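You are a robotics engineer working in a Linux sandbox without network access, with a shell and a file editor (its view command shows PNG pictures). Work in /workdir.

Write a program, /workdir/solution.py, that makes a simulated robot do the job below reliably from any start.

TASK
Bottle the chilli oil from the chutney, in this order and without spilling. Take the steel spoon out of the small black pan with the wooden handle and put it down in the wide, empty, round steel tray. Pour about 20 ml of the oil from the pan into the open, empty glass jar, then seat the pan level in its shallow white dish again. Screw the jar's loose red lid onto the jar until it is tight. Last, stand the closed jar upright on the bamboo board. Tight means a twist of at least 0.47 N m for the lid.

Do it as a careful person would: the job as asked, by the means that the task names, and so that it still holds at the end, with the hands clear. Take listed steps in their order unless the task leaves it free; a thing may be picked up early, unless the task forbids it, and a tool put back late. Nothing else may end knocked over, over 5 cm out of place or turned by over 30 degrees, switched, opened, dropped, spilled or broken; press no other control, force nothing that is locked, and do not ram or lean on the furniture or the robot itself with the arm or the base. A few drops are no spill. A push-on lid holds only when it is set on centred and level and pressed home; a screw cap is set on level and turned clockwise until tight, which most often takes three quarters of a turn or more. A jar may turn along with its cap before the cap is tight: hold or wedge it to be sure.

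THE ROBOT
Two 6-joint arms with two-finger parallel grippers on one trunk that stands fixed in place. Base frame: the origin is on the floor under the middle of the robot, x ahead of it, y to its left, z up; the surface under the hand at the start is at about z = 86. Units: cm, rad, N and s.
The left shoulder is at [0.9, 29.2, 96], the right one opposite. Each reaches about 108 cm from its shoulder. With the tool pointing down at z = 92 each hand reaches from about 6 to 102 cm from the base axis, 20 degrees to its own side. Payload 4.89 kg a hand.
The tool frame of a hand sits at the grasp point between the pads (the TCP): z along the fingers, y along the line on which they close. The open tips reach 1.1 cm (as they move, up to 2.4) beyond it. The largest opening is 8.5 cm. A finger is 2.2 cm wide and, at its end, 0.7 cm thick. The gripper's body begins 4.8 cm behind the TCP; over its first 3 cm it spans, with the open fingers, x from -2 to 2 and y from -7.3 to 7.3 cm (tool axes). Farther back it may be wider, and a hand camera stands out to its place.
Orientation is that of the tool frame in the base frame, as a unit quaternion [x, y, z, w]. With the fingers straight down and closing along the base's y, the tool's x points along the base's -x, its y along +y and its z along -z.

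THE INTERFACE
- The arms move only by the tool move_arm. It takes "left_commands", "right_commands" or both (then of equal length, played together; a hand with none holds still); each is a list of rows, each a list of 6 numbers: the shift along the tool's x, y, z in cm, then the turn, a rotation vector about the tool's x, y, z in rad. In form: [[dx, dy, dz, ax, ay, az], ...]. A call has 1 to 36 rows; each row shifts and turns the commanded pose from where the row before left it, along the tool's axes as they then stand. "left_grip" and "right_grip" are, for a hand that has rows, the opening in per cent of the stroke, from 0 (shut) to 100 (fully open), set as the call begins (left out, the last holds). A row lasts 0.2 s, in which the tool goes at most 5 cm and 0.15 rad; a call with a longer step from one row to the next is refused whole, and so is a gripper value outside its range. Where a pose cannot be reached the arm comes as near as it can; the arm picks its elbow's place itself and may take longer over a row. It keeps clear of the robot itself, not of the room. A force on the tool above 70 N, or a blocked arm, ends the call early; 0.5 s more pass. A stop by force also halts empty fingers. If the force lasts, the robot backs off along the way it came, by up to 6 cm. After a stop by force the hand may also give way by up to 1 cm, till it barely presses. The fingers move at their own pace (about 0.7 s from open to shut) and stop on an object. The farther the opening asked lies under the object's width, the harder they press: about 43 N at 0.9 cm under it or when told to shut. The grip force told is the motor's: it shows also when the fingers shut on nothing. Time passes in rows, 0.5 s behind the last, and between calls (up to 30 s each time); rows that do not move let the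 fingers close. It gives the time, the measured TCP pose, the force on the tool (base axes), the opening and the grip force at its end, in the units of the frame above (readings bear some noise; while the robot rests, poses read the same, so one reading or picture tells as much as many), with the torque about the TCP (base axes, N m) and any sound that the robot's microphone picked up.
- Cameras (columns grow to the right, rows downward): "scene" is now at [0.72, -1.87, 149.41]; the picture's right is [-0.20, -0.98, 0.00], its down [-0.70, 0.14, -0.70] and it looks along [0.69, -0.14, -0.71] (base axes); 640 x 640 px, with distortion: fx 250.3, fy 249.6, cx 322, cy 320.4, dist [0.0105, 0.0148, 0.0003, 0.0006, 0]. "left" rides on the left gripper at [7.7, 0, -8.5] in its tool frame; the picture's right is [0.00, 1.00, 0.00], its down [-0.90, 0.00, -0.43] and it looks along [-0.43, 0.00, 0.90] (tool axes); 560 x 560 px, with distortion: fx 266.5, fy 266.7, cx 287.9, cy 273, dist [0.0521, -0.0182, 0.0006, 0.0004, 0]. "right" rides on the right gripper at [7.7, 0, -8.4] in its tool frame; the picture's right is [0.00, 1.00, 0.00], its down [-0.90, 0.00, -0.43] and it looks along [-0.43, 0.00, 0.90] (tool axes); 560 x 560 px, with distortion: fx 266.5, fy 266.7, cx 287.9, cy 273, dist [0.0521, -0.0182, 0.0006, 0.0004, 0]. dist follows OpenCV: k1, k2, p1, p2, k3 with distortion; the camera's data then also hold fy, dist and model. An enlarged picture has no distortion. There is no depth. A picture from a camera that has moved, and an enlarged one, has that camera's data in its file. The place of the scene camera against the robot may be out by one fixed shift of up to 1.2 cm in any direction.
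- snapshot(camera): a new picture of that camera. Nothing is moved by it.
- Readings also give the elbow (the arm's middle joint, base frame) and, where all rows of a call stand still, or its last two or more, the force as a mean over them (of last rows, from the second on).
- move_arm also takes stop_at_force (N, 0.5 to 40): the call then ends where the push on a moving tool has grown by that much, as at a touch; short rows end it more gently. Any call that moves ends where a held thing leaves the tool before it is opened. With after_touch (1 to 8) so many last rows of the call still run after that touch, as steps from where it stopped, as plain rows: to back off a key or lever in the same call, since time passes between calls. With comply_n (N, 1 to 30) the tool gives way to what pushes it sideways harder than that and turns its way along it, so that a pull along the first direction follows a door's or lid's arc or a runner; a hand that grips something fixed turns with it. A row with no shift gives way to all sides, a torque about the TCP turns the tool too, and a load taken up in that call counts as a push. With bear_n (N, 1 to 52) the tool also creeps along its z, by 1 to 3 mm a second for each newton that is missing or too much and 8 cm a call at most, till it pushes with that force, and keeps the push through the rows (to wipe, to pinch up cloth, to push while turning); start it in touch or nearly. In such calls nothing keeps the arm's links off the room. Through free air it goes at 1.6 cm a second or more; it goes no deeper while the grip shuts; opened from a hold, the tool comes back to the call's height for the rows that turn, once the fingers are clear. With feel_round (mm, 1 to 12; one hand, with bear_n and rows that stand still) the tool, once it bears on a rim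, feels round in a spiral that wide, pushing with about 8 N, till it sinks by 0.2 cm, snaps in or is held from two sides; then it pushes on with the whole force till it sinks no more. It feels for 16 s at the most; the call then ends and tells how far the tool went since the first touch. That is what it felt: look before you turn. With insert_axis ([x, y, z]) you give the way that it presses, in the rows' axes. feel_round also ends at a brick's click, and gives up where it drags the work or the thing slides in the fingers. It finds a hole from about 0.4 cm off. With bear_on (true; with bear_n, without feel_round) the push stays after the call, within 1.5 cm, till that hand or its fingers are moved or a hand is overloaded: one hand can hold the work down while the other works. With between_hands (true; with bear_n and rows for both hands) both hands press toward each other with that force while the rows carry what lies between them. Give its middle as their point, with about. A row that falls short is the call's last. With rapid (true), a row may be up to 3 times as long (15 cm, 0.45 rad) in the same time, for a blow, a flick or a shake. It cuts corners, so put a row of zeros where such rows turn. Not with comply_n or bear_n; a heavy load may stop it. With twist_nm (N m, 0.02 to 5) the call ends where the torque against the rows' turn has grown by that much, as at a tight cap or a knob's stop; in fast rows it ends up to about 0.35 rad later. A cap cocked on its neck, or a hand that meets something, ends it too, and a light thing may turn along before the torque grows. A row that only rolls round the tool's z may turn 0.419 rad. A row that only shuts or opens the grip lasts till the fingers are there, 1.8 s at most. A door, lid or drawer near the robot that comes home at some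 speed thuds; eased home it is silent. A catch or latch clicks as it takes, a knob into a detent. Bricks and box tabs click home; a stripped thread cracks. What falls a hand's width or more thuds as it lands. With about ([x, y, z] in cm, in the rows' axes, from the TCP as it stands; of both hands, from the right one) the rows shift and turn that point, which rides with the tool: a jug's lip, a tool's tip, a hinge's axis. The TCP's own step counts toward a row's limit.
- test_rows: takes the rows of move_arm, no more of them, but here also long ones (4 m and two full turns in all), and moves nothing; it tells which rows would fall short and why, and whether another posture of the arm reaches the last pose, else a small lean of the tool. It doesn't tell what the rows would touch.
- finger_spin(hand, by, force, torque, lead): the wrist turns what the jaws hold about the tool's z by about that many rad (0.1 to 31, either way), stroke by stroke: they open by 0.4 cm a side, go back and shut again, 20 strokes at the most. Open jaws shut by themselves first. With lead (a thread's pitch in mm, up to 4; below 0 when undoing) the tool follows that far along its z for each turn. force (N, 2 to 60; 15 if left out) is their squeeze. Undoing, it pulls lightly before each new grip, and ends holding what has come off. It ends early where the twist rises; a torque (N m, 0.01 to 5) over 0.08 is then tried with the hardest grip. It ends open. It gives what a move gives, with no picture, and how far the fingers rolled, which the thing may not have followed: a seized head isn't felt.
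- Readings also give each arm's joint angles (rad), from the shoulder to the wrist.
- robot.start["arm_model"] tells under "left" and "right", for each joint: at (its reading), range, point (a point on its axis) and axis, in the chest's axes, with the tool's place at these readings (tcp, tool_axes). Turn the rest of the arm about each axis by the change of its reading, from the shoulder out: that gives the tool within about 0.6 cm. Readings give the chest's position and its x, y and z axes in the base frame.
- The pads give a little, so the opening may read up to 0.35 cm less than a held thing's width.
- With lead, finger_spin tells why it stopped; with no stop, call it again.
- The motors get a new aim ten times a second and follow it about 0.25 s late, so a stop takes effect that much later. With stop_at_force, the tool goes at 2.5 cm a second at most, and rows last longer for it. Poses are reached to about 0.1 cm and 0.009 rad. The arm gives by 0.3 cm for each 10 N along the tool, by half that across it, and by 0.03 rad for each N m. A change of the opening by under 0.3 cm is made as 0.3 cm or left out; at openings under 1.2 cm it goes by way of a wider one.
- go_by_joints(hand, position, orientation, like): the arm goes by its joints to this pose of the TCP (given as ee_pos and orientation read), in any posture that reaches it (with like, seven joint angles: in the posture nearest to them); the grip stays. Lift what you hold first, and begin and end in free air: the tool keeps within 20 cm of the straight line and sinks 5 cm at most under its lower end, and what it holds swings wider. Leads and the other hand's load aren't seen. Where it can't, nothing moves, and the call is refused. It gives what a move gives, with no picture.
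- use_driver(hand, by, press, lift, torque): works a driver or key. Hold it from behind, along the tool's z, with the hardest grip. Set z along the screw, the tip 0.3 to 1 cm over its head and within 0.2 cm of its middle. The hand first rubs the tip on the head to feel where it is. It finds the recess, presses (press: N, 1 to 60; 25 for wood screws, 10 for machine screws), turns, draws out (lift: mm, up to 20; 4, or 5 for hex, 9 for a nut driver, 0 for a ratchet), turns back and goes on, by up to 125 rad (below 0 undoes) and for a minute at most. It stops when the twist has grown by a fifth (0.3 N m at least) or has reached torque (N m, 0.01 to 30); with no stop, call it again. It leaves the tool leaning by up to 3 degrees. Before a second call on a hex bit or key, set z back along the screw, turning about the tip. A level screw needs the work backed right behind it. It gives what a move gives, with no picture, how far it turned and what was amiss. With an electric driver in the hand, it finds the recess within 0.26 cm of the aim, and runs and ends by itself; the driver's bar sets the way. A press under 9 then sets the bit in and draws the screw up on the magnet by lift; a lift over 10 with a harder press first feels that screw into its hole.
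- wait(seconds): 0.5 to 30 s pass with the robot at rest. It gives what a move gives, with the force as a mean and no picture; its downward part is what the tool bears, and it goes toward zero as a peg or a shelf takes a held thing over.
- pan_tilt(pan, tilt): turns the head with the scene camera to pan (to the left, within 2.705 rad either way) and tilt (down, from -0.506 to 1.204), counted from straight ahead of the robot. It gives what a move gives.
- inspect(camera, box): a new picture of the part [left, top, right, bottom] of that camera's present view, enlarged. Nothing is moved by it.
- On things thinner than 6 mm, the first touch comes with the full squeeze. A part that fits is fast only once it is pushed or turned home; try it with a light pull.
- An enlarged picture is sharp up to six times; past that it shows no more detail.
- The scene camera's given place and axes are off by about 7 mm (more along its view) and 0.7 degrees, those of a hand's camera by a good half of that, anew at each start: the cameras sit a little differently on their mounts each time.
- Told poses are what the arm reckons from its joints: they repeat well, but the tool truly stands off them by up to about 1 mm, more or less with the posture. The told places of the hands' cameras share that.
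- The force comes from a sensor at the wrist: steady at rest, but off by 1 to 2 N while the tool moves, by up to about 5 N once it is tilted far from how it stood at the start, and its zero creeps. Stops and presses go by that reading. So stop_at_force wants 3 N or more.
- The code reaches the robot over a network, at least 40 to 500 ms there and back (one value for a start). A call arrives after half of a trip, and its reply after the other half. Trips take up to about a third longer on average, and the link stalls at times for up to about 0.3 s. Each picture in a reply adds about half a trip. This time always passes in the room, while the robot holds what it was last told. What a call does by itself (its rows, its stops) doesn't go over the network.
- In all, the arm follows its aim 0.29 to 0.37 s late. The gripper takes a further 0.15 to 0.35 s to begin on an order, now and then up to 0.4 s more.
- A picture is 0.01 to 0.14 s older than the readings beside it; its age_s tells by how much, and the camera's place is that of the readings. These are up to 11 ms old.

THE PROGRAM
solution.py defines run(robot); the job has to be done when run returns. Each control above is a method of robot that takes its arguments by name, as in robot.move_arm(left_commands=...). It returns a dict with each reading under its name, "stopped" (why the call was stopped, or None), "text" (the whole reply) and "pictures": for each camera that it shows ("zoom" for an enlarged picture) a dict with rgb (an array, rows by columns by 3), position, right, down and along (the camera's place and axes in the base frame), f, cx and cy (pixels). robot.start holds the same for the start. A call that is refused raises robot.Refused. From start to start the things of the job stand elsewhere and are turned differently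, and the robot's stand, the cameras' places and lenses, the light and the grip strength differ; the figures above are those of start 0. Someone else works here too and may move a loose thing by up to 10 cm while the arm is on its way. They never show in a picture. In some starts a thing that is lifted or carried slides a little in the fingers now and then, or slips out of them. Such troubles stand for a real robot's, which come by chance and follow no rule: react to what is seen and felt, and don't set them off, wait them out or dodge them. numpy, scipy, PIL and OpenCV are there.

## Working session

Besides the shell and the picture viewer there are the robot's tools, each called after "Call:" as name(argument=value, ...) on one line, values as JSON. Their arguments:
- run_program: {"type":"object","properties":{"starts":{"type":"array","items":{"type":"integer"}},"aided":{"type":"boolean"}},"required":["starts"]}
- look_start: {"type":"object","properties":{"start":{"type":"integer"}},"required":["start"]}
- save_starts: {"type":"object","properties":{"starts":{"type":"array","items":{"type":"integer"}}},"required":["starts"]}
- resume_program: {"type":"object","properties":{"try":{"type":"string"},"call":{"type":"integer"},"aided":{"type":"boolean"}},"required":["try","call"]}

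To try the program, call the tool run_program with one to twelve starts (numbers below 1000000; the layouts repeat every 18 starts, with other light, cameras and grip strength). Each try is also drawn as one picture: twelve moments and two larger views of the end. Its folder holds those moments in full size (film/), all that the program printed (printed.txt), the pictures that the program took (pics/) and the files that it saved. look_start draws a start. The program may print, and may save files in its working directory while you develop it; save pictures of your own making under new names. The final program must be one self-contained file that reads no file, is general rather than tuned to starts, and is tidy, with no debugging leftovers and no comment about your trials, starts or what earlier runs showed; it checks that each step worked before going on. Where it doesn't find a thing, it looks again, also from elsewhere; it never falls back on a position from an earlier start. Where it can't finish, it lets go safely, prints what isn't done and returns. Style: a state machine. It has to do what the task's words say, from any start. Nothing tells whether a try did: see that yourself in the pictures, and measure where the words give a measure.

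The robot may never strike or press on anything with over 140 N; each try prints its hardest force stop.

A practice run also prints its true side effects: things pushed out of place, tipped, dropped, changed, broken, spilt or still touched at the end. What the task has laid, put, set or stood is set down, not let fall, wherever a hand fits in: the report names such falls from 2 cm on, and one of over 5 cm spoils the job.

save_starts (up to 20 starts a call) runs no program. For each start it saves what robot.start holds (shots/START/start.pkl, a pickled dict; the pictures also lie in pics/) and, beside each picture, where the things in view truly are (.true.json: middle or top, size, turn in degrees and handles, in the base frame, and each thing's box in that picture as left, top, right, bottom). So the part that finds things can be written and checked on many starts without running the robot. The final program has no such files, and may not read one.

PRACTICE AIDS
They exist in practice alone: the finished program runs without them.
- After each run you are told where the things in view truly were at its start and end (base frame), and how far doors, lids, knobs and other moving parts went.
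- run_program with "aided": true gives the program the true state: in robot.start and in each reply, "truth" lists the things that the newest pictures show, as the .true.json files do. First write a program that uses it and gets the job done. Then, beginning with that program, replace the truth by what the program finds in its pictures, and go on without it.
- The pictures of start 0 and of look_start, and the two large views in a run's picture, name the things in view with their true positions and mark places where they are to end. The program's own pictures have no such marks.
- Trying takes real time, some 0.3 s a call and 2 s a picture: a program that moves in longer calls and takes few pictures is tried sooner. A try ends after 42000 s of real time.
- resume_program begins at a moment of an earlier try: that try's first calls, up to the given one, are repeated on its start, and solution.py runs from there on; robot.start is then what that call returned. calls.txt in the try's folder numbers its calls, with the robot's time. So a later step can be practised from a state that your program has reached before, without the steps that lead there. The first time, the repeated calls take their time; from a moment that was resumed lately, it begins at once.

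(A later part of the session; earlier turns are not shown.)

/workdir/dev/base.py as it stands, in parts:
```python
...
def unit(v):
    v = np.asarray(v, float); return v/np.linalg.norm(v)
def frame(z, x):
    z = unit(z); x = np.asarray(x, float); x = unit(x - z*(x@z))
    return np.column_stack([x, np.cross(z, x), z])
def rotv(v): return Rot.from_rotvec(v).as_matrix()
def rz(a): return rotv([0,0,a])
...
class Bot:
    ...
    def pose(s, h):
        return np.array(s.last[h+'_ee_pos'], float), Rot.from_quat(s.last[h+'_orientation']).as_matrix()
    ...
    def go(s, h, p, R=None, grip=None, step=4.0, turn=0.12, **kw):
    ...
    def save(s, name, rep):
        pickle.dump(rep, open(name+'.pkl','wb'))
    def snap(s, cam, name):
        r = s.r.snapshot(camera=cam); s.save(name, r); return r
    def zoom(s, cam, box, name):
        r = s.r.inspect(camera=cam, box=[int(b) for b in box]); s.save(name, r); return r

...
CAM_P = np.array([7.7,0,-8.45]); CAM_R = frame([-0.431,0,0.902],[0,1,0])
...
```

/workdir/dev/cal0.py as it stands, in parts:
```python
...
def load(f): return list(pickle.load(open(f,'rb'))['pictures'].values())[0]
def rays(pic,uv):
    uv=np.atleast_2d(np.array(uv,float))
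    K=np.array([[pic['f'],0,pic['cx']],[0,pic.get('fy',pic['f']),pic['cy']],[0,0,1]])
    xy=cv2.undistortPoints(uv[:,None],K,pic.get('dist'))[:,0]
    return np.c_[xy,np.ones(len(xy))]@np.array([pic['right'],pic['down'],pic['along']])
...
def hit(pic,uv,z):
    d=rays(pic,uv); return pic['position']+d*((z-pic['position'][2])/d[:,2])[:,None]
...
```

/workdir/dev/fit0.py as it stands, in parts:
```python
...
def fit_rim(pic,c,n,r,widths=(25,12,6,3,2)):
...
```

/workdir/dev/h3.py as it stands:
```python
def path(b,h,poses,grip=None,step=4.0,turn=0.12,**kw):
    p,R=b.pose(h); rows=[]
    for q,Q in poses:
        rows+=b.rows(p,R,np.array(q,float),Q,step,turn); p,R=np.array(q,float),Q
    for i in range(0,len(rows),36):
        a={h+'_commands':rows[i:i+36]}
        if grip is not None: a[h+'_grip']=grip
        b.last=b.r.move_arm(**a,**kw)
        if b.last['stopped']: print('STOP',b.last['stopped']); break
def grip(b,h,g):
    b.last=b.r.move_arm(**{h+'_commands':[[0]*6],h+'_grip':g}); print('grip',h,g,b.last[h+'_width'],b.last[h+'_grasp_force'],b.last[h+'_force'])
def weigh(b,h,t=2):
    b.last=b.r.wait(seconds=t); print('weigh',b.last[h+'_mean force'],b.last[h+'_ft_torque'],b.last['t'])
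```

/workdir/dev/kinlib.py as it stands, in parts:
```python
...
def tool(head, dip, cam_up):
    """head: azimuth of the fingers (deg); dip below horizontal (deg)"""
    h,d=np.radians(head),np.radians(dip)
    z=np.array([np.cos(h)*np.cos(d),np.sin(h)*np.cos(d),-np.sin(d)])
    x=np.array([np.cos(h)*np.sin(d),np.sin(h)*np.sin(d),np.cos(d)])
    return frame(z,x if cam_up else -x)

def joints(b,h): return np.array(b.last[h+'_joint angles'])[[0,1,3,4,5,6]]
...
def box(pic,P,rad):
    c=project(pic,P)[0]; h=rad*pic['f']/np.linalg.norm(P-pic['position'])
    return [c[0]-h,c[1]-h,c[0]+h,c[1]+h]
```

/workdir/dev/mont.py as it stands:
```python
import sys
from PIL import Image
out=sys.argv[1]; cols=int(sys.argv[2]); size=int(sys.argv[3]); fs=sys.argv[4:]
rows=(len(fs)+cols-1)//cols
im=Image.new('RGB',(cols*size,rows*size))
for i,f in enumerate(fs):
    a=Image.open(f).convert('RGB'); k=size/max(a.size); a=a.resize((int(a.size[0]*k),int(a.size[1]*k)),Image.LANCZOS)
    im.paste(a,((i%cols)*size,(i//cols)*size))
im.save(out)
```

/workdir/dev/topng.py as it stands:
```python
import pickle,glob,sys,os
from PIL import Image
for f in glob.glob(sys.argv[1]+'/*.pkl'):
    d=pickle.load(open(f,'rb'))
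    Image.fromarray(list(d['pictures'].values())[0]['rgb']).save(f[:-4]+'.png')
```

View /tmp/a.png

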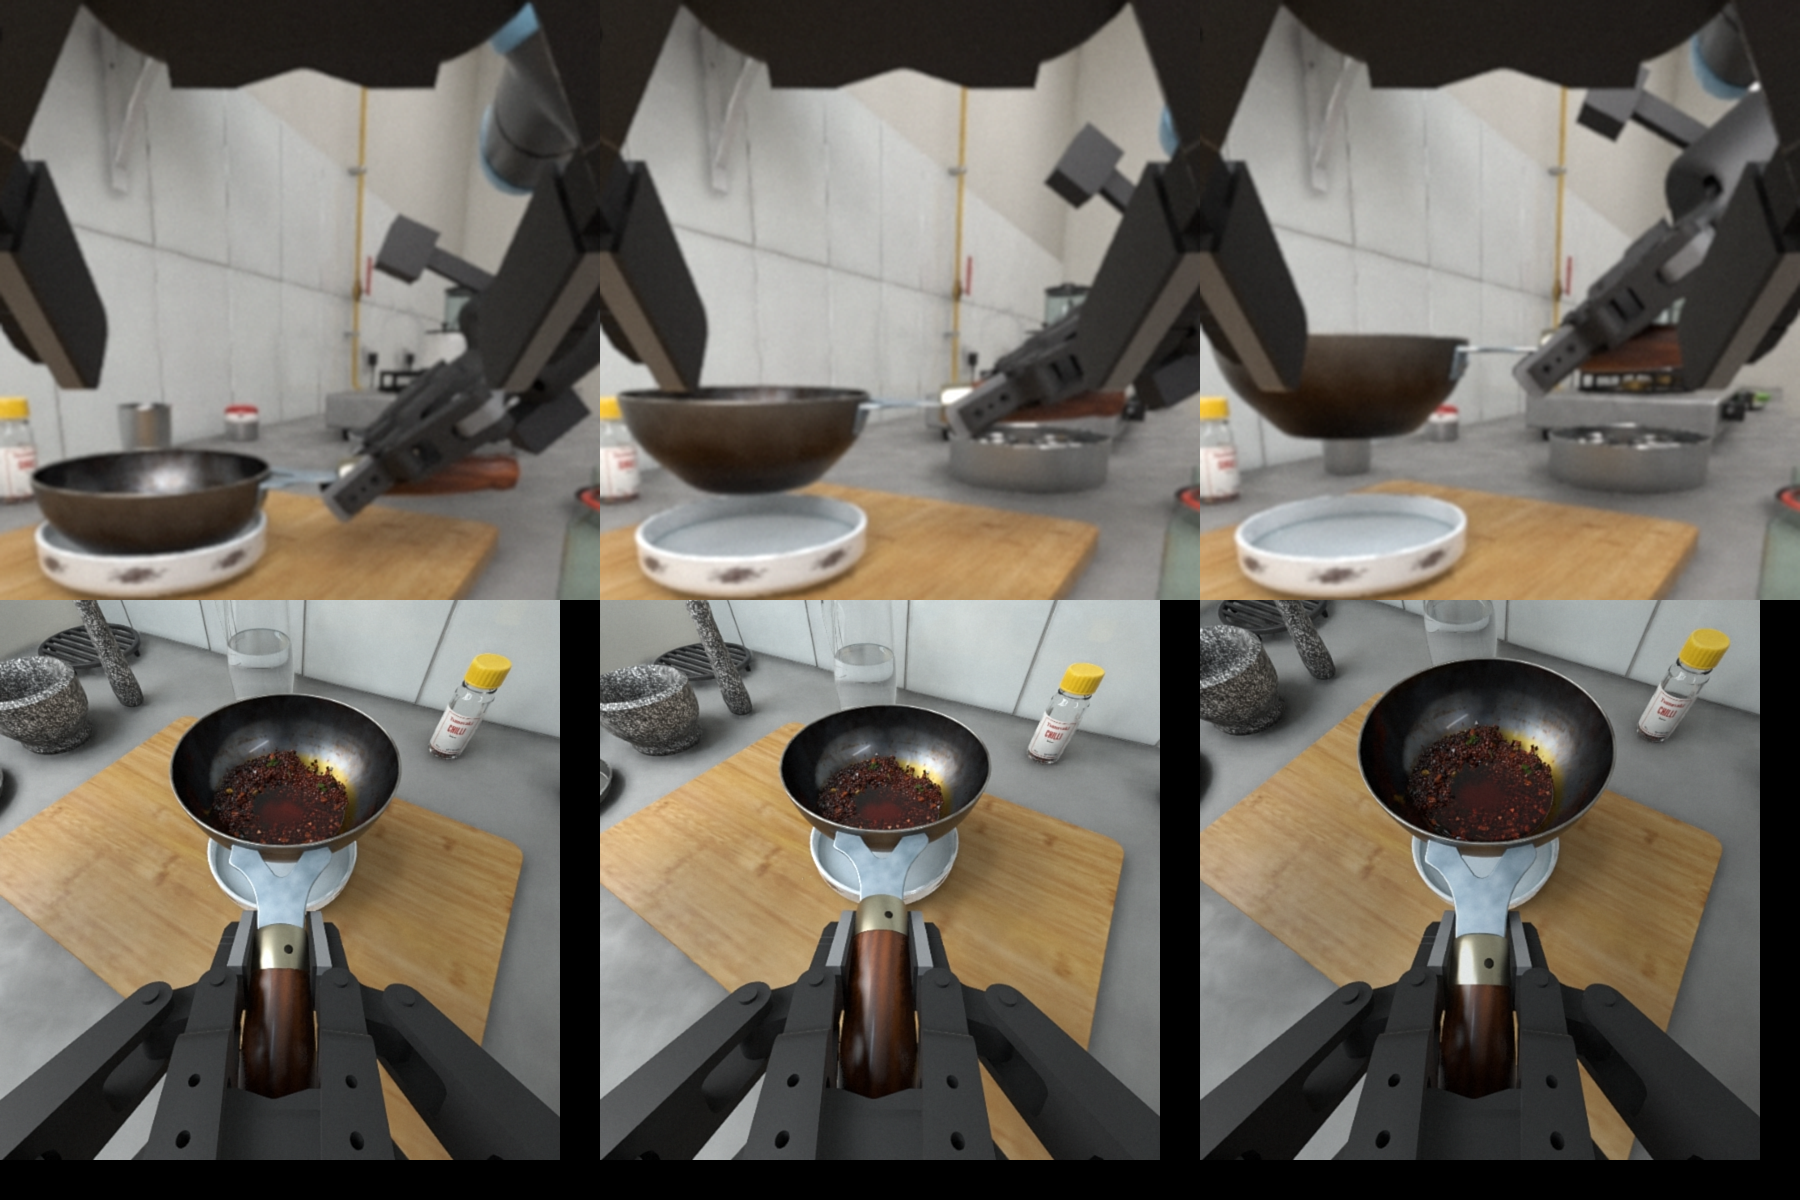

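```bash
cd /workdir/dev; cat > e6.py <<'EOF'
def fix(pic,x):
    C=np.column_stack([pic['right'],pic['down'],pic['along']]); q=dict(pic)
    q['position']=pic['position']+C@x[:3]; D=C@rotv(x[3:]); q['right'],q['down'],q['along']=D.T
    return q
CAL=np.r_[0.279,-0.226,0.168,np.radians([0.037,-0.049,-0.477])]
def run(robot):
    b = Bot(robot); pan=np.array([82.4,0.2,93.8]); Pn=rz(np.radians(28.0)); jar=np.array([56.8,-6.7,90.4])
    def meas(tag):
        t,R=b.pose('right')
        p=fix(b.snap('right',tag)['pictures']['right'],CAL); c,n,q=fit_rim(p,t+R@st[0],R@st[1],6.66)
        st[:]=R.T@(c-t),R.T@n
        print('   pan',c,'tilt %.1f q %.2f'%(np.degrees(np.arccos(n[2])),q),'in tool',st[0],st[1], b.last['right_width'])
        return c,n
    R=tool(28.0,39,1); g=pan+Pn@[-12.7,0,-0.3]+R[:,2]*1.0; R0=R
    path(b,'right',[(g+[0,0,6],R)],grip=55); path(b,'right',[(g,R)],step=1.5)
    st=[R.T@(pan-g),R.T@[0,0,1]]
    grip(b,'right',0); meas('a')
    path(b,'right',[(g+[0,0,3],R)],step=.5); meas('b')
    path(b,'right',[(g+[0,0,10],R)],step=1); weigh(b,'right'); meas('c')
    def pour(th,lipz,head=40,back=0.5):
        F=frame(st[1],[0,0,1]); inR=F.T; inp=-F.T@st[0]
        H=rz(np.radians(head)); Q=H@rotv([-np.radians(th),0,0])
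        lip=np.array([jar[0],jar[1],lipz])-H[:,1]*back
        return lip-Q@[0,6.75,0]+Q@inp, Q@inR
    Rl=tool(-60,50,0); cam=np.array([jar[0],jar[1],92.5])-rz(np.radians(-60))[:,0]*22
    pl=cam-Rl@CAM_P
    path(b,'left',[(pl+[0,0,10],Rl),(pl,Rl)])
    sl=b.snap('left','l0')['pictures']['left']; b.zoom('left',box(sl,jar+[0,0,1],6.5),'lbeg')
    path(b,'right',[pour(0,102)],step=2,turn=0.05); meas('d')
    path(b,'right',[pour(t,102-t/25*3.5) for t in range(5,26,5)],step=1,turn=0.05)
    for th in [25,30,33,36,39,42,45,48,51,54,57]:
        path(b,'right',[pour(th,max(96.5,98.5-(th-25)*0.09))],step=1,turn=0.02)
        print(th,np.degrees(joints(b,'right')).round()); weigh(b,'right',2)
        meas(f'r{th}'); b.zoom('left',box(sl,jar+[0,0,1],6.5),f'l{th}')
    path(b,'right',[pour(t,102-t/25*3.5 if t<25 else max(96.5,98.5-(t-25)*0.09)) for t in range(45,-1,-5)],step=1,turn=0.05)
    b.zoom('left',box(sl,jar+[0,0,-2],5),'lend'); s=b.snap('scene','s'); b.zoom('scene',box(s['pictures']['scene'],jar,9),'sj2')
    b.go('right',g+[0,0,10],R0,step=2,turn=0.05); weigh(b,'right'); meas('p3')
    b.go('right',g+[0,0,0],R0,step=.5);  grip(b,'right',55)
    b.go('right',g+[0,0,6],R0);b.snap('right','p4')
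EOF
cat base.py kinlib.py h3.py fit0.py e6.py > ../solution.py
```

```text
(no output)
```

Call:
resume_program(try="004_start0", call=23)

```text
start 0: the program ran to its end; ended at 139 s after 70 calls; force stops 0; side effects: none; picture: runs/007_start0/film.png
truly, at the start (base frame, cm): steel spoon middle [82.7, -5.1, 93.0], turned -84.0 degrees; spice tin lid middle [49.8, -32.7, 86.8], turned -68.0 degrees; tempering pan middle [76.2, -1.9, 91.7], turned -90.0 degrees; chutney jar middle [56.8, -6.7, 90.4], turned -156.0 degrees; dish top [82.4, 0.3, 88.6], turned -90.0 degrees; bamboo board middle [81.3, 3.5, 86.9], turned -94.0 degrees; lid middle [52.0, 22.0, 86.7], turned -90.0 degrees
truly, at the end (base frame, cm): steel spoon middle [49.5, -32.0, 87.1], turned -85.0 degrees; spice tin lid middle [49.8, -32.7, 86.8], turned -67.0 degrees; tempering pan middle [76.2, -1.8, 91.7], turned -89.0 degrees; chutney jar middle [56.8, -6.7, 90.4], turned -156.0 degrees; dish top [82.4, 0.3, 88.6], turned -90.0 degrees; bamboo board middle [81.3, 3.5, 86.9], turned -94.0 degrees; flowered dish middle [82.4, 0.3, 89.2], turned -90.0 degrees; lid middle [52.0, 22.0, 86.7], turned -90.0 degrees; turmeric cup middle [74.2, -36.1, 88.2], turned -90.0 degrees; chilli flakes cup middle [80.6, -38.2, 88.2], turned -90.0 degrees; round spice tin middle [76.0, -41.5, 88.6], turned -90.0 degrees; lid middle [110.0, -10.0, 95.4], turned -90.0 degrees; chilli flakes jar middle [110.0, -10.0, 91.0], turned -90.0 degrees; garlic clove middle [68.2, 39.2, 87.0], turned -142.0 degrees; small steel plate middle [71.0, 40.5, 86.8], turned -90.0 degrees; steel oil cup middle [108.0, -27.0, 90.3], turned -90.0 degrees
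0.41, -0.09] 73.0
   pan [ 60.905 -11.476 101.349] tilt 29.8 q 1.00 in tool [ 8.363 -0.017  8.463] [ 0.772 -0.001 -0.636] 2.4
33 [  8.  -3. 118.  -7. -83. -44.]
weigh [-0.37, 1.3, -2.7] [-0.46, 0.51, -0.17] 77.9
   pan [ 60.715 -11.471 101.459] tilt 33.0 q 1.00 in tool [ 8.371 -0.019  8.457] [ 0.771 -0.002 -0.637] 2.4
36 [  9.  -3. 118.  -6. -85. -46.]
weigh [-0.26, 0.99, -2.45] [-0.43, 0.54, -0.14] 82.8
   pan [ 60.694 -11.206 101.423] tilt 36.0 q 1.00 in tool [8.337 0.017 8.457] [ 0.771 -0.001 -0.637] 2.4
39 [ 10.  -3. 119.  -4. -88. -47.]
weigh [-0.51, 1.41, -3.13] [-0.45, 0.45, -0.19] 87.7
   pan [ 60.441 -11.147 101.511] tilt 39.2 q 1.00 in tool [ 8.312 -0.019  8.44 ] [ 0.771 -0.001 -0.637] 2.4
42 [ 12.  -3. 119.  -2. -91. -49.]
weigh [-0.95, 1.11, -2.74] [-0.42, 0.5, -0.17] 92.6
   pan [ 60.366 -10.886 101.484] tilt 41.8 q 1.00 in tool [ 8.355 -0.028  8.439] [ 0.773 -0.002 -0.635] 2.4
45 [ 13.  -3. 120.   0. -92. -51.]
weigh [-0.82, 1.38, -2.36] [-0.45, 0.55, -0.23] 97.5
   pan [ 60.186 -10.757 101.485] tilt 45.1 q 1.00 in tool [ 8.38  -0.017  8.426] [ 0.772 -0.001 -0.635] 2.4
48 [ 15.  -3. 121.   3. -96. -52.]
weigh [-0.71, 1.99, -1.87] [-0.47, 0.6, -0.27] 102.3
   pan [ 60.011 -10.55  101.475] tilt 47.9 q 1.00 in tool [ 8.359 -0.03   8.445] [ 0.773 -0.002 -0.634] 2.4
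51 [ 16.  -3. 122.   5. -98. -54.]
weigh [-0.95, 1.55, -1.37] [-0.42, 0.62, -0.2] 107.2
   pan [ 59.843 -10.319 101.74 ] tilt 51.1 q 0.97 in tool [ 8.35  -0.008  8.428] [ 0.772 -0.003 -0.635] 2.4
54 [ 17.  -4. 122.   7. -99. -56.]
weigh [-0.31, 1.66, -2.05] [-0.41, 0.62, -0.24] 112.2
   pan [ 59.662 -10.132 102.018] tilt 53.8 q 1.00 in tool [ 8.37  -0.048  8.419] [ 0.773 -0.002 -0.635] 2.4
57 [  19.   -3.  123.    9. -102.  -59.]
weigh [-0.34, 1.82, -1.12] [-0.4, 0.7, -0.27] 117.0
   pan [ 59.428  -9.865 102.154] tilt 57.3 q 1.00 in tool [8.378 0.004 8.438] [ 0.773 -0.001 -0.635] 2.4
go right [ 71.873  -5.397 102.871] err [-0.103  0.097 -0.231] 0.0091 F [-0.9, 0.3, -2.8] T [-0.35, 0.37, -0.09] w 2.4 t 127.7 stop None []
weigh [-0.84, 0.2, -2.68] [-0.35, 0.39, -0.06] 130.4
   pan [ 82.093   0.354 103.771] tilt 0.2 q 1.00 in tool [ 8.333 -0.064  8.417] [ 0.772 -0.001 -0.636] 2.4
go right [71.873 -5.397 92.871] err [ 0.007 -0.133  0.109] 0.0036 F [-0.7, 0.2, -2.0] T [-0.33, 0.39, -0.08] w 2.4 t 135.6 stop None []
grip right 55 4.73 0.2 [-0.9, -0.1, 1.8]
go right [71.873 -5.397 98.871] err [-0.003  0.077  0.029] 0.0068 F [-1.1, 0.8, 0.8] T [-0.18, -0.01, -0.16] w 4.73 t 138.3 stop None []
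```

```bash
cd /workdir/runs/007_start0/; python3 /workdir/dev/topng.py .; python3 - <<'EOF'
from PIL import Image
im=Image.new('RGB',(1800,1350))
for i,n in enumerate(['lbeg','l36','l39','l42','l45','l48','l51','l57']):
    im.paste(Image.open(n+'.png').rotate(180).resize((450,450),Image.LANCZOS),(i%4*450,i//4*450))
for i,n in enumerate(['r30','r45','r57','sj2']):
    im.paste(Image.open(n+'.png').resize((450,450),Image.LANCZOS),(i*450,900))
im.save('/tmp/a.png')
EOF
```

```text
(no output)
```

View /tmp/a.png

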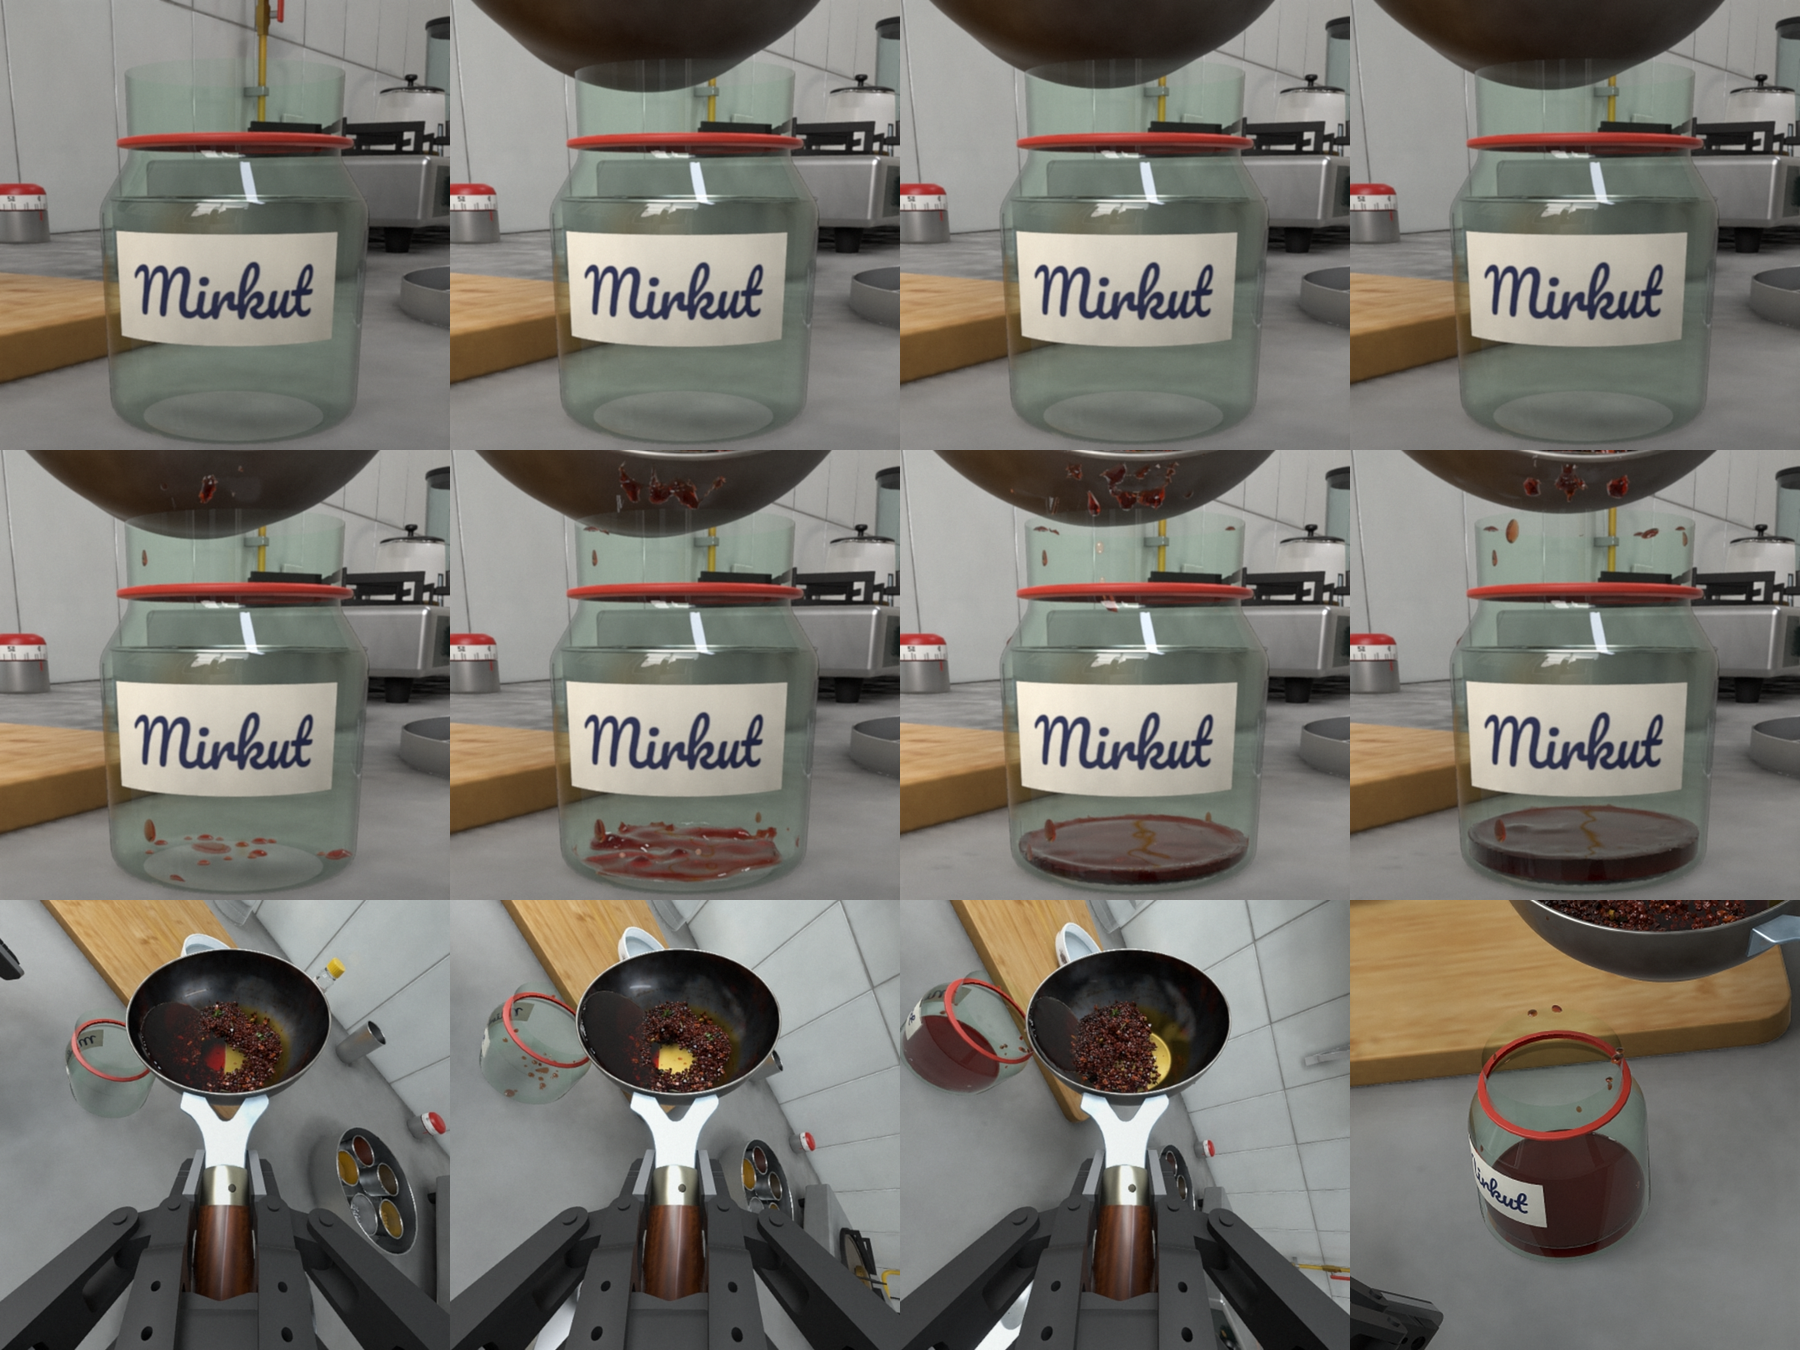

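```bash
cd /workdir/runs/007_start0/; cat > /tmp/m.py <<'EOF'
import sys; sys.path.insert(0,'/workdir/dev')
from cal0 import *
from PIL import Image
im=Image.new('RGB',(1680,1120))
im.paste(Image.open('lend.png').rotate(180).resize((1120,1120),Image.LANCZOS),(0,0))
im.paste(Image.open('lbeg.png').rotate(180),(1120,0)); im.paste(Image.open('l54.png').rotate(180),(1120,560))
im.save('/tmp/a.png')
for n in ['lend','lbeg']:
    p=load(n+'.pkl'); print({k:v for k,v in p.items() if k!='rgb'})
EOF
python3 /tmp/m.py
```

```text
{'position': array([45.8 , 12.29, 92.51]), 'right': array([0.865, 0.501, 0.002]), 'down': array([ 0.205, -0.359,  0.911]), 'along': array([ 0.457, -0.787, -0.413]), 'f': 1257.3, 'cx': 282.0, 'cy': -25.6, 'age_s': 0.073}
{'position': array([45.81, 12.28, 92.5 ]), 'right': array([0.866, 0.501, 0.002]), 'down': array([ 0.205, -0.359,  0.911]), 'along': array([ 0.457, -0.788, -0.413]), 'f': 954.9, 'cx': 281.3, 'cy': -92.4, 'age_s': 0.086}
```

View /tmp/a.png

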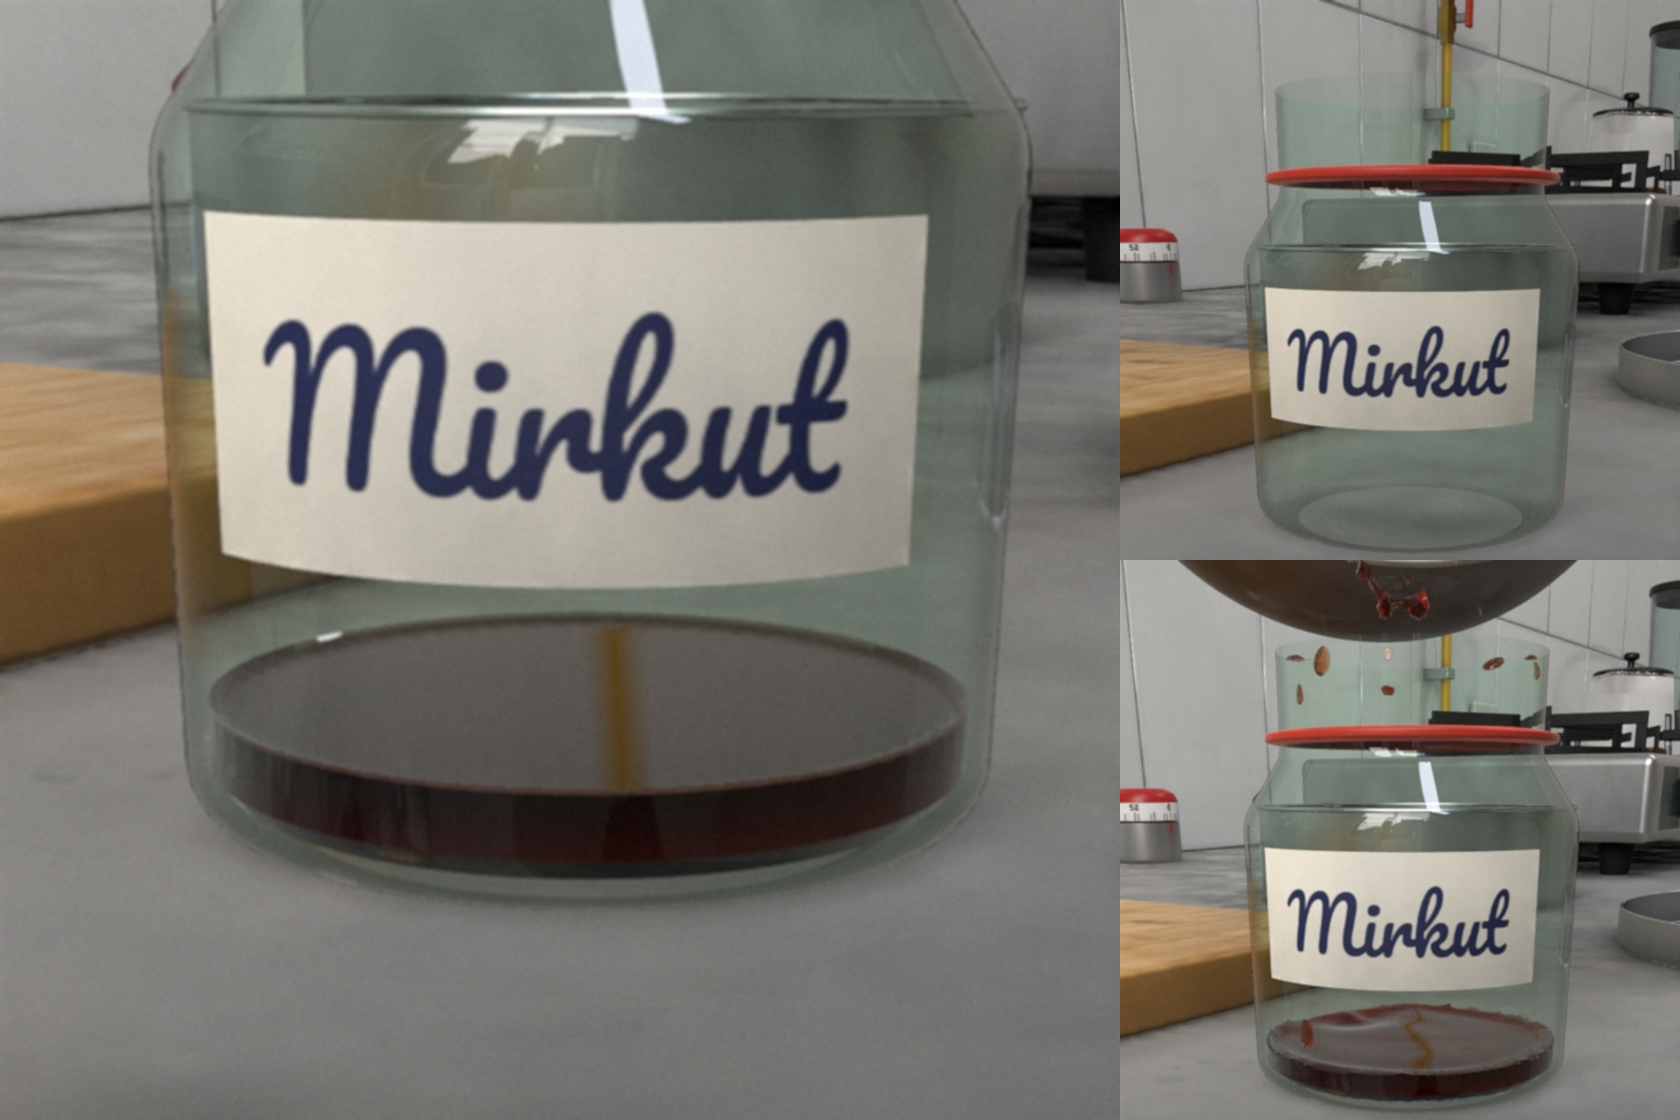

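```bash
cd /workdir/runs/; cat > /tmp/m.py <<'EOF'
import sys; sys.path.insert(0,'/workdir/dev')
from cal0 import *
x=np.load('/tmp/cal.npy')
p=fix(load('002_start0/z3.pkl'),x); l=load('007_start0/lbeg.pkl'); le=load('007_start0/lend.pkl')
# side view: rescale on jar axis plane
def side(pic,u,v,c=np.array([56.8,-6.7]),off=0):
    d=rays(pic,[559-u,559-v])[0]; h=unit(np.r_[c-pic['position'][:2],0]); t=((np.r_[c,0]-pic['position'])@h+off)/(d@h); P=pic['position']+t*d
    return (P-np.r_[c,0])@np.cross(h,[0,0,1]),P[2]
for n,u,v in [('ringL',146,177),('ringR',439,177),('neckL',156,92),('neckR',430,92),('shL',125,265),('shR',458,265),('botL',137,505),('botR',444,505)]: print(n,np.array(side(l,u,v)))
print('near ring top/bottom',side(l,293,165,off=-3.15),side(l,293,174,off=-3.15),'neck top',side(l,293,72,off=-2.9),'bottom',side(l,290,549,off=-3.2))
for n,u,v,o in [('oilL',210,703,0),('oilR',966,707,0),('outL',184,703,0),('outR',995,707,0),('far',590,614,3.33),('near',590,794,-3.33),('b1',590,862,-3.33),('b2',590,878,-3.33),('b2',590,878,-3.0),('glass',590,901,-3.2)]: print(n,np.array(side(le,u/2-.25,v/2-.25,off=o)))
im=p['rgb'].astype(float); red=(im[...,0]-im[...,1])/(im[...,0]+im[...,1]+20)
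cs,h=cv2.findContours((red>0.2).astype(np.uint8),cv2.RETR_CCOMP,cv2.CHAIN_APPROX_NONE)
for c in cs:
    if len(c)>500:
        for z in (92.8,93.0,93.2):
            P=hit(p,c[:,0].astype(float),z)[:,:2]; o=least_squares(lambda v:np.linalg.norm(P-v[:2],axis=1)-v[2],[56.8,-6.7,3],loss='cauchy',f_scale=.03); print(z,o.x,np.abs(o.fun).mean())
EOF
python3 /tmp/m.py; tail -3 007_start0/calls.txt
```

```text
ringL [-2.704 93.277]
ringR [ 3.327 93.263]
neckL [-2.415 94.794]
neckR [ 3.045 94.781]
shL [-3.251 91.597]
shR [ 3.845 91.581]
botL [-3.327 86.346]
botR [ 3.913 86.329]
near ring top/bottom (np.float64(0.2744960691796849), np.float64(93.34774279728585)) (np.float64(0.27511049494026685), np.float64(93.20640215800681)) neck top (np.float64(0.27196071918670556), np.float64(94.78273167374125)) bottom (np.float64(0.24272101884076625), np.float64(86.3089371287623))
oilL [-3.052 87.089]
oilR [ 3.633 87.037]
outL [-3.282 87.089]
outR [ 3.89  87.036]
far [ 0.351 87.161]
near [ 0.263 87.203]
b1 [ 0.265 86.664]
b2 [ 0.265 86.535]
b2 [ 0.27 86.43]
glass [ 0.268 86.306]
92.8 [57.331 -6.607  3.129] 0.015686178735165236
93.0 [57.19  -6.604  3.096] 0.015520484270207949
93.2 [57.048 -6.601  3.063] 0.015354792393012365
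92.8 [57.292 -6.596  2.749] 0.023227405784654178
93.0 [57.151 -6.593  2.72 ] 0.022982132054319957
93.2 [57.01  -6.59   2.691] 0.022736832808847095
91 137.1 s move_arm
92 138.3 s move_arm
93 138.5 s snapshot
```

```bash
cd /workdir/dev; cat > e7.py <<'EOF'
def rep(b,tag):
    l=b.last; R=b.pose('left')[1]
    print(tag,l['t'],'L',l['left_ee_pos'],'yaw %.0f'%np.degrees(np.arctan2(R[1,0],R[0,0])),l['left_force'],l['left_ft_torque'],l['left_width'],'R',l['right_force'],l['right_ft_torque'],l['stopped'], [x for x in l['text'].split('\n') if not x.startswith(('left_','right_','chest','head','t:','left joints','right joints'))])
def run(robot):
    b = Bot(robot); b.last=robot.wait(seconds=0.5); jar=np.array([56.8,-6.7,90.2]); lid=np.array([52,22,87.95])
    p,R=b.pose('left'); Rl=lambda a: frame([0,0,-1],[np.cos(np.radians(a)),np.sin(np.radians(a)),0])
    path(b,'left',[(p+[-3,6,15],R),([52,22,104],Rl(130)),([52,22,100],Rl(75))]); b.snap('left','lid0')
    R=tool(38,18,1); h=rz(np.radians(38))[:,0]; g=jar-h*0.4
    path(b,'right',[([62,-18,108],b.pose('right')[1]),(g-h*8+[0,0,12],R),(g-h*7+[0,0,3],R)],grip=100); b.snap('right','j0')
    path(b,'right',[(g,R)],step=1,stop_at_force=6); b.snap('right','j1'); grip(b,'right',0); print(np.degrees(joints(b,'right')).round())
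    path(b,'left',[(lid+[0,0,3],Rl(75)),(lid,Rl(75))],step=1.5); grip(b,'left',0); b.snap('left','lid1')
    path(b,'left',[(lid+[0,0,11],Rl(75)),([56.8,-6.7,99],Rl(75))]); rep(b,'above'); b.snap('left','lid2'); b.snap('right','j2'); print(np.degrees(joints(b,'left')).round())
    path(b,'left',[([56.8,-6.7,97.3],Rl(75))]); path(b,'left',[([56.8,-6.7,95],Rl(75))],step=0.15,stop_at_force=5); rep(b,'touch');b.snap('right','j3')
    for k in range(8):
        b.last=robot.move_arm(left_commands=[[0,0,0,0,0,0.1]]*13,bear_n=6,twist_nm=0.6); rep(b,'turn'); b.snap('right',f't{k}')
        if b.last['stopped']: break
        grip(b,'left',85); b.last=robot.move_arm(left_commands=[[0,0,0,0,0,-0.325]]*4); grip(b,'left',0); rep(b,'back')
    weigh(b,'left',1); rep(b,'w')
    s=b.snap('scene','s'); b.zoom('scene',box(s['pictures']['scene'],jar+[0,0,6],16),'sj2')
    grip(b,'left',100); path(b,'left',[(b.pose('left')[0]+[0,0,6],b.pose('left')[1])]); b.snap('right','j4')
EOF
cat base.py kinlib.py h3.py fit0.py e7.py > ../solution.py
```

```text
(no output)
```

Call:
resume_program(try="007_start0", call=92)

```text
start 0: the program ran to its end; ended at 205 s after 40 calls; force stops 0; side effects: chutney jar is still touched; picture: runs/008_start0/film.png
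truly, at the start (base frame, cm): steel spoon middle [82.7, -5.1, 93.0], turned -84.0 degrees; spice tin lid middle [49.8, -32.7, 86.8], turned -68.0 degrees; tempering pan middle [76.2, -1.9, 91.7], turned -90.0 degrees; chutney jar middle [56.8, -6.7, 90.4], turned -156.0 degrees; dish top [82.4, 0.3, 88.6], turned -90.0 degrees; bamboo board middle [81.3, 3.5, 86.9], turned -94.0 degrees; lid middle [52.0, 22.0, 86.7], turned -90.0 degrees
truly, at the end (base frame, cm): steel spoon middle [49.5, -32.0, 87.1], turned -85.0 degrees; spice tin lid middle [49.8, -32.7, 86.8], turned -67.0 degrees; tempering pan middle [76.2, -1.8, 91.7], turned -89.0 degrees; chutney jar middle [56.8, -6.7, 90.4], turned -157.0 degrees; bamboo board middle [81.3, 3.5, 86.9], turned -94.0 degrees; lid middle [56.8, -6.7, 94.4], turned 7.0 degrees; flowered dish middle [82.4, 0.3, 89.2], turned -90.0 degrees; turmeric cup middle [74.2, -36.1, 88.2], turned -90.0 degrees; rock salt cup middle [70.3, -41.5, 88.2], turned -90.0 degrees; chilli flakes cup middle [80.6, -38.2, 88.2], turned -90.0 degrees; round spice tin middle [76.0, -41.5, 88.6], turned -90.0 degrees; split gram cup middle [74.2, -46.9, 88.2], turned -90.0 degrees; left counter cupboard door middle [39.7, -10.1, 49.0], turned to 0.0 degrees (shut 0.0, open 94.0)
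truly, parts that move: top left counter drawer slides from 0 (shut) to 705 (open) mm: 0 at the start, 0 to 0 on the way, 0 at the end; second left counter drawer slides from 0 (shut) to 705 (open) mm: 0 at the start, 0 to 0 on the way, 0 at the end; left counter cupboard door turns from 0 (shut) to 94 (open) degrees: 0 at the start, 0 to 0 on the way, 0 at the end
grip right 0 6.92 42.1 [-1.1, -0.4, 3.4]
[ 12.  18. 120.  28. -66.  -9.]
grip left 0 6.12 42.5 [-0.5, 0.0, 0.7]
above 163.0 L [56.68, -6.74, 99.18] yaw 75 [-0.2, 0.2, 0.4] [-0.09, -0.02, -0.02] 6.12 R [-1.5, 0.5, 3.0] [-0.32, 0.26, -0.09] None []
[ 33.  29.  75. 105.  90. -73.]
STOP stopped in row 13 (left hand): the force on the tool changed by as much as was asked; the commanded pose now lies on the row's line, as far along as the tool got
touch 168.2 L [56.79, -6.65, 95.94] yaw 75 [-0.5, 0.8, 0.6] [-0.13, -0.07, -0.04] 6.12 R [-0.5, -0.6, 2.8] [-0.26, 0.22, -0.04] stopped in row 13 (left hand): the force on the tool changed by as much as was asked; the commanded pose now lies on the row's line, as far along as the tool got ["stopped in row 13 (left hand): the force on the tool changed by as much as was asked; the commanded pose now lies on the row's line, as far along as the tool got"]
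turn 171.9 L [56.84, -6.69, 95.86] yaw 1 [-1.3, -2.0, 5.4] [-0.07, -0.14, 0.05] 6.12 R [-0.6, 0.0, 2.8] [-0.35, 0.26, -0.18] None []
grip left 85 7.33 0.0 [-0.1, 0.0, -0.3]
grip left 0 6.09 42.2 [-1.2, 0.4, 1.4]
back 178.0 L [56.77, -6.58, 95.57] yaw 75 [-1.2, 0.4, 1.4] [0.09, 0.22, -0.05] 6.09 R [1.1, 0.2, 3.0] [-0.37, 0.2, -0.03] None []
turn 181.4 L [56.86, -6.7, 95.48] yaw 1 [-0.9, -0.5, 5.7] [0.01, -0.03, 0.01] 6.09 R [-0.4, 0.5, 3.0] [-0.22, 0.4, -0.08] None []
grip left 85 7.28 0.2 [-0.7, 0.0, 0.1]
grip left 0 6.04 42.3 [-1.2, 0.9, 0.2]
back 187.5 L [56.79, -6.59, 95.28] yaw 75 [-1.2, 0.9, 0.2] [-0.05, -0.01, -0.01] 6.04 R [0.3, -1.0, 2.9] [-0.33, 0.28, -0.07] None []
turn 190.9 L [56.85, -6.69, 95.19] yaw 1 [0.7, -2.4, 5.7] [0.0, 0.0, 0.05] 6.04 R [-1.9, 1.4, 3.4] [-0.49, 0.26, -0.16] None []
grip left 85 7.24 0.2 [-0.2, 0.5, 0.0]
grip left 0 6.0 42.1 [-1.8, 1.2, 0.6]
back 197.1 L [56.78, -6.57, 94.86] yaw 75 [-1.8, 1.2, 0.6] [-0.03, -0.07, -0.02] 6.0 R [-1.8, -0.9, 6.1] [-0.31, 0.58, -0.16] None []
turn 199.4 L [56.86, -6.66, 94.82] yaw 37 [-0.7, 0.8, 0.0] [0.0, 0.05, -0.64] 6.0 R [0.4, -0.8, 3.2] [-0.34, 0.31, 0.55] stopped in row 8 (left hand): the torque grew by the amount asked; the commanded pose is now the measured one ['stopped in row 8 (left hand): the torque grew by the amount asked; the commanded pose is now the measured one']
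weigh [-0.58, 1.12, -0.08] [-0.01, -0.01, -0.67] 201.5
w 201.5 L [56.85, -6.66, 94.82] yaw 37 [-0.6, 1.2, 0.0] [-0.01, -0.01, -0.67] 6.0 R [-0.2, -0.8, 3.3] [-0.34, 0.34, 0.56] None []
grip left 100 8.48 0.1 [-0.5, 0.5, -0.2]
```

```bash
cd /workdir/runs/008_start0/; python3 /workdir/dev/topng.py .; head -3 printed.txt;  python3 /workdir/dev/mont.py /tmp/a.png 4 450 j0.png j1.png lid1.png lid2.png j2.png j3.png sj2.png j4.png; tail -4 calls.txt
```

```text
grip right 0 6.92 42.1 [-1.1, -0.4, 3.4]
[ 12.  18. 120.  28. -66.  -9.]
grip left 0 6.12 42.5 [-0.5, 0.0, 0.7]
129 202.1 s inspect
130 203.7 s move_arm
131 204.9 s move_arm
132 205.2 s snapshot
```

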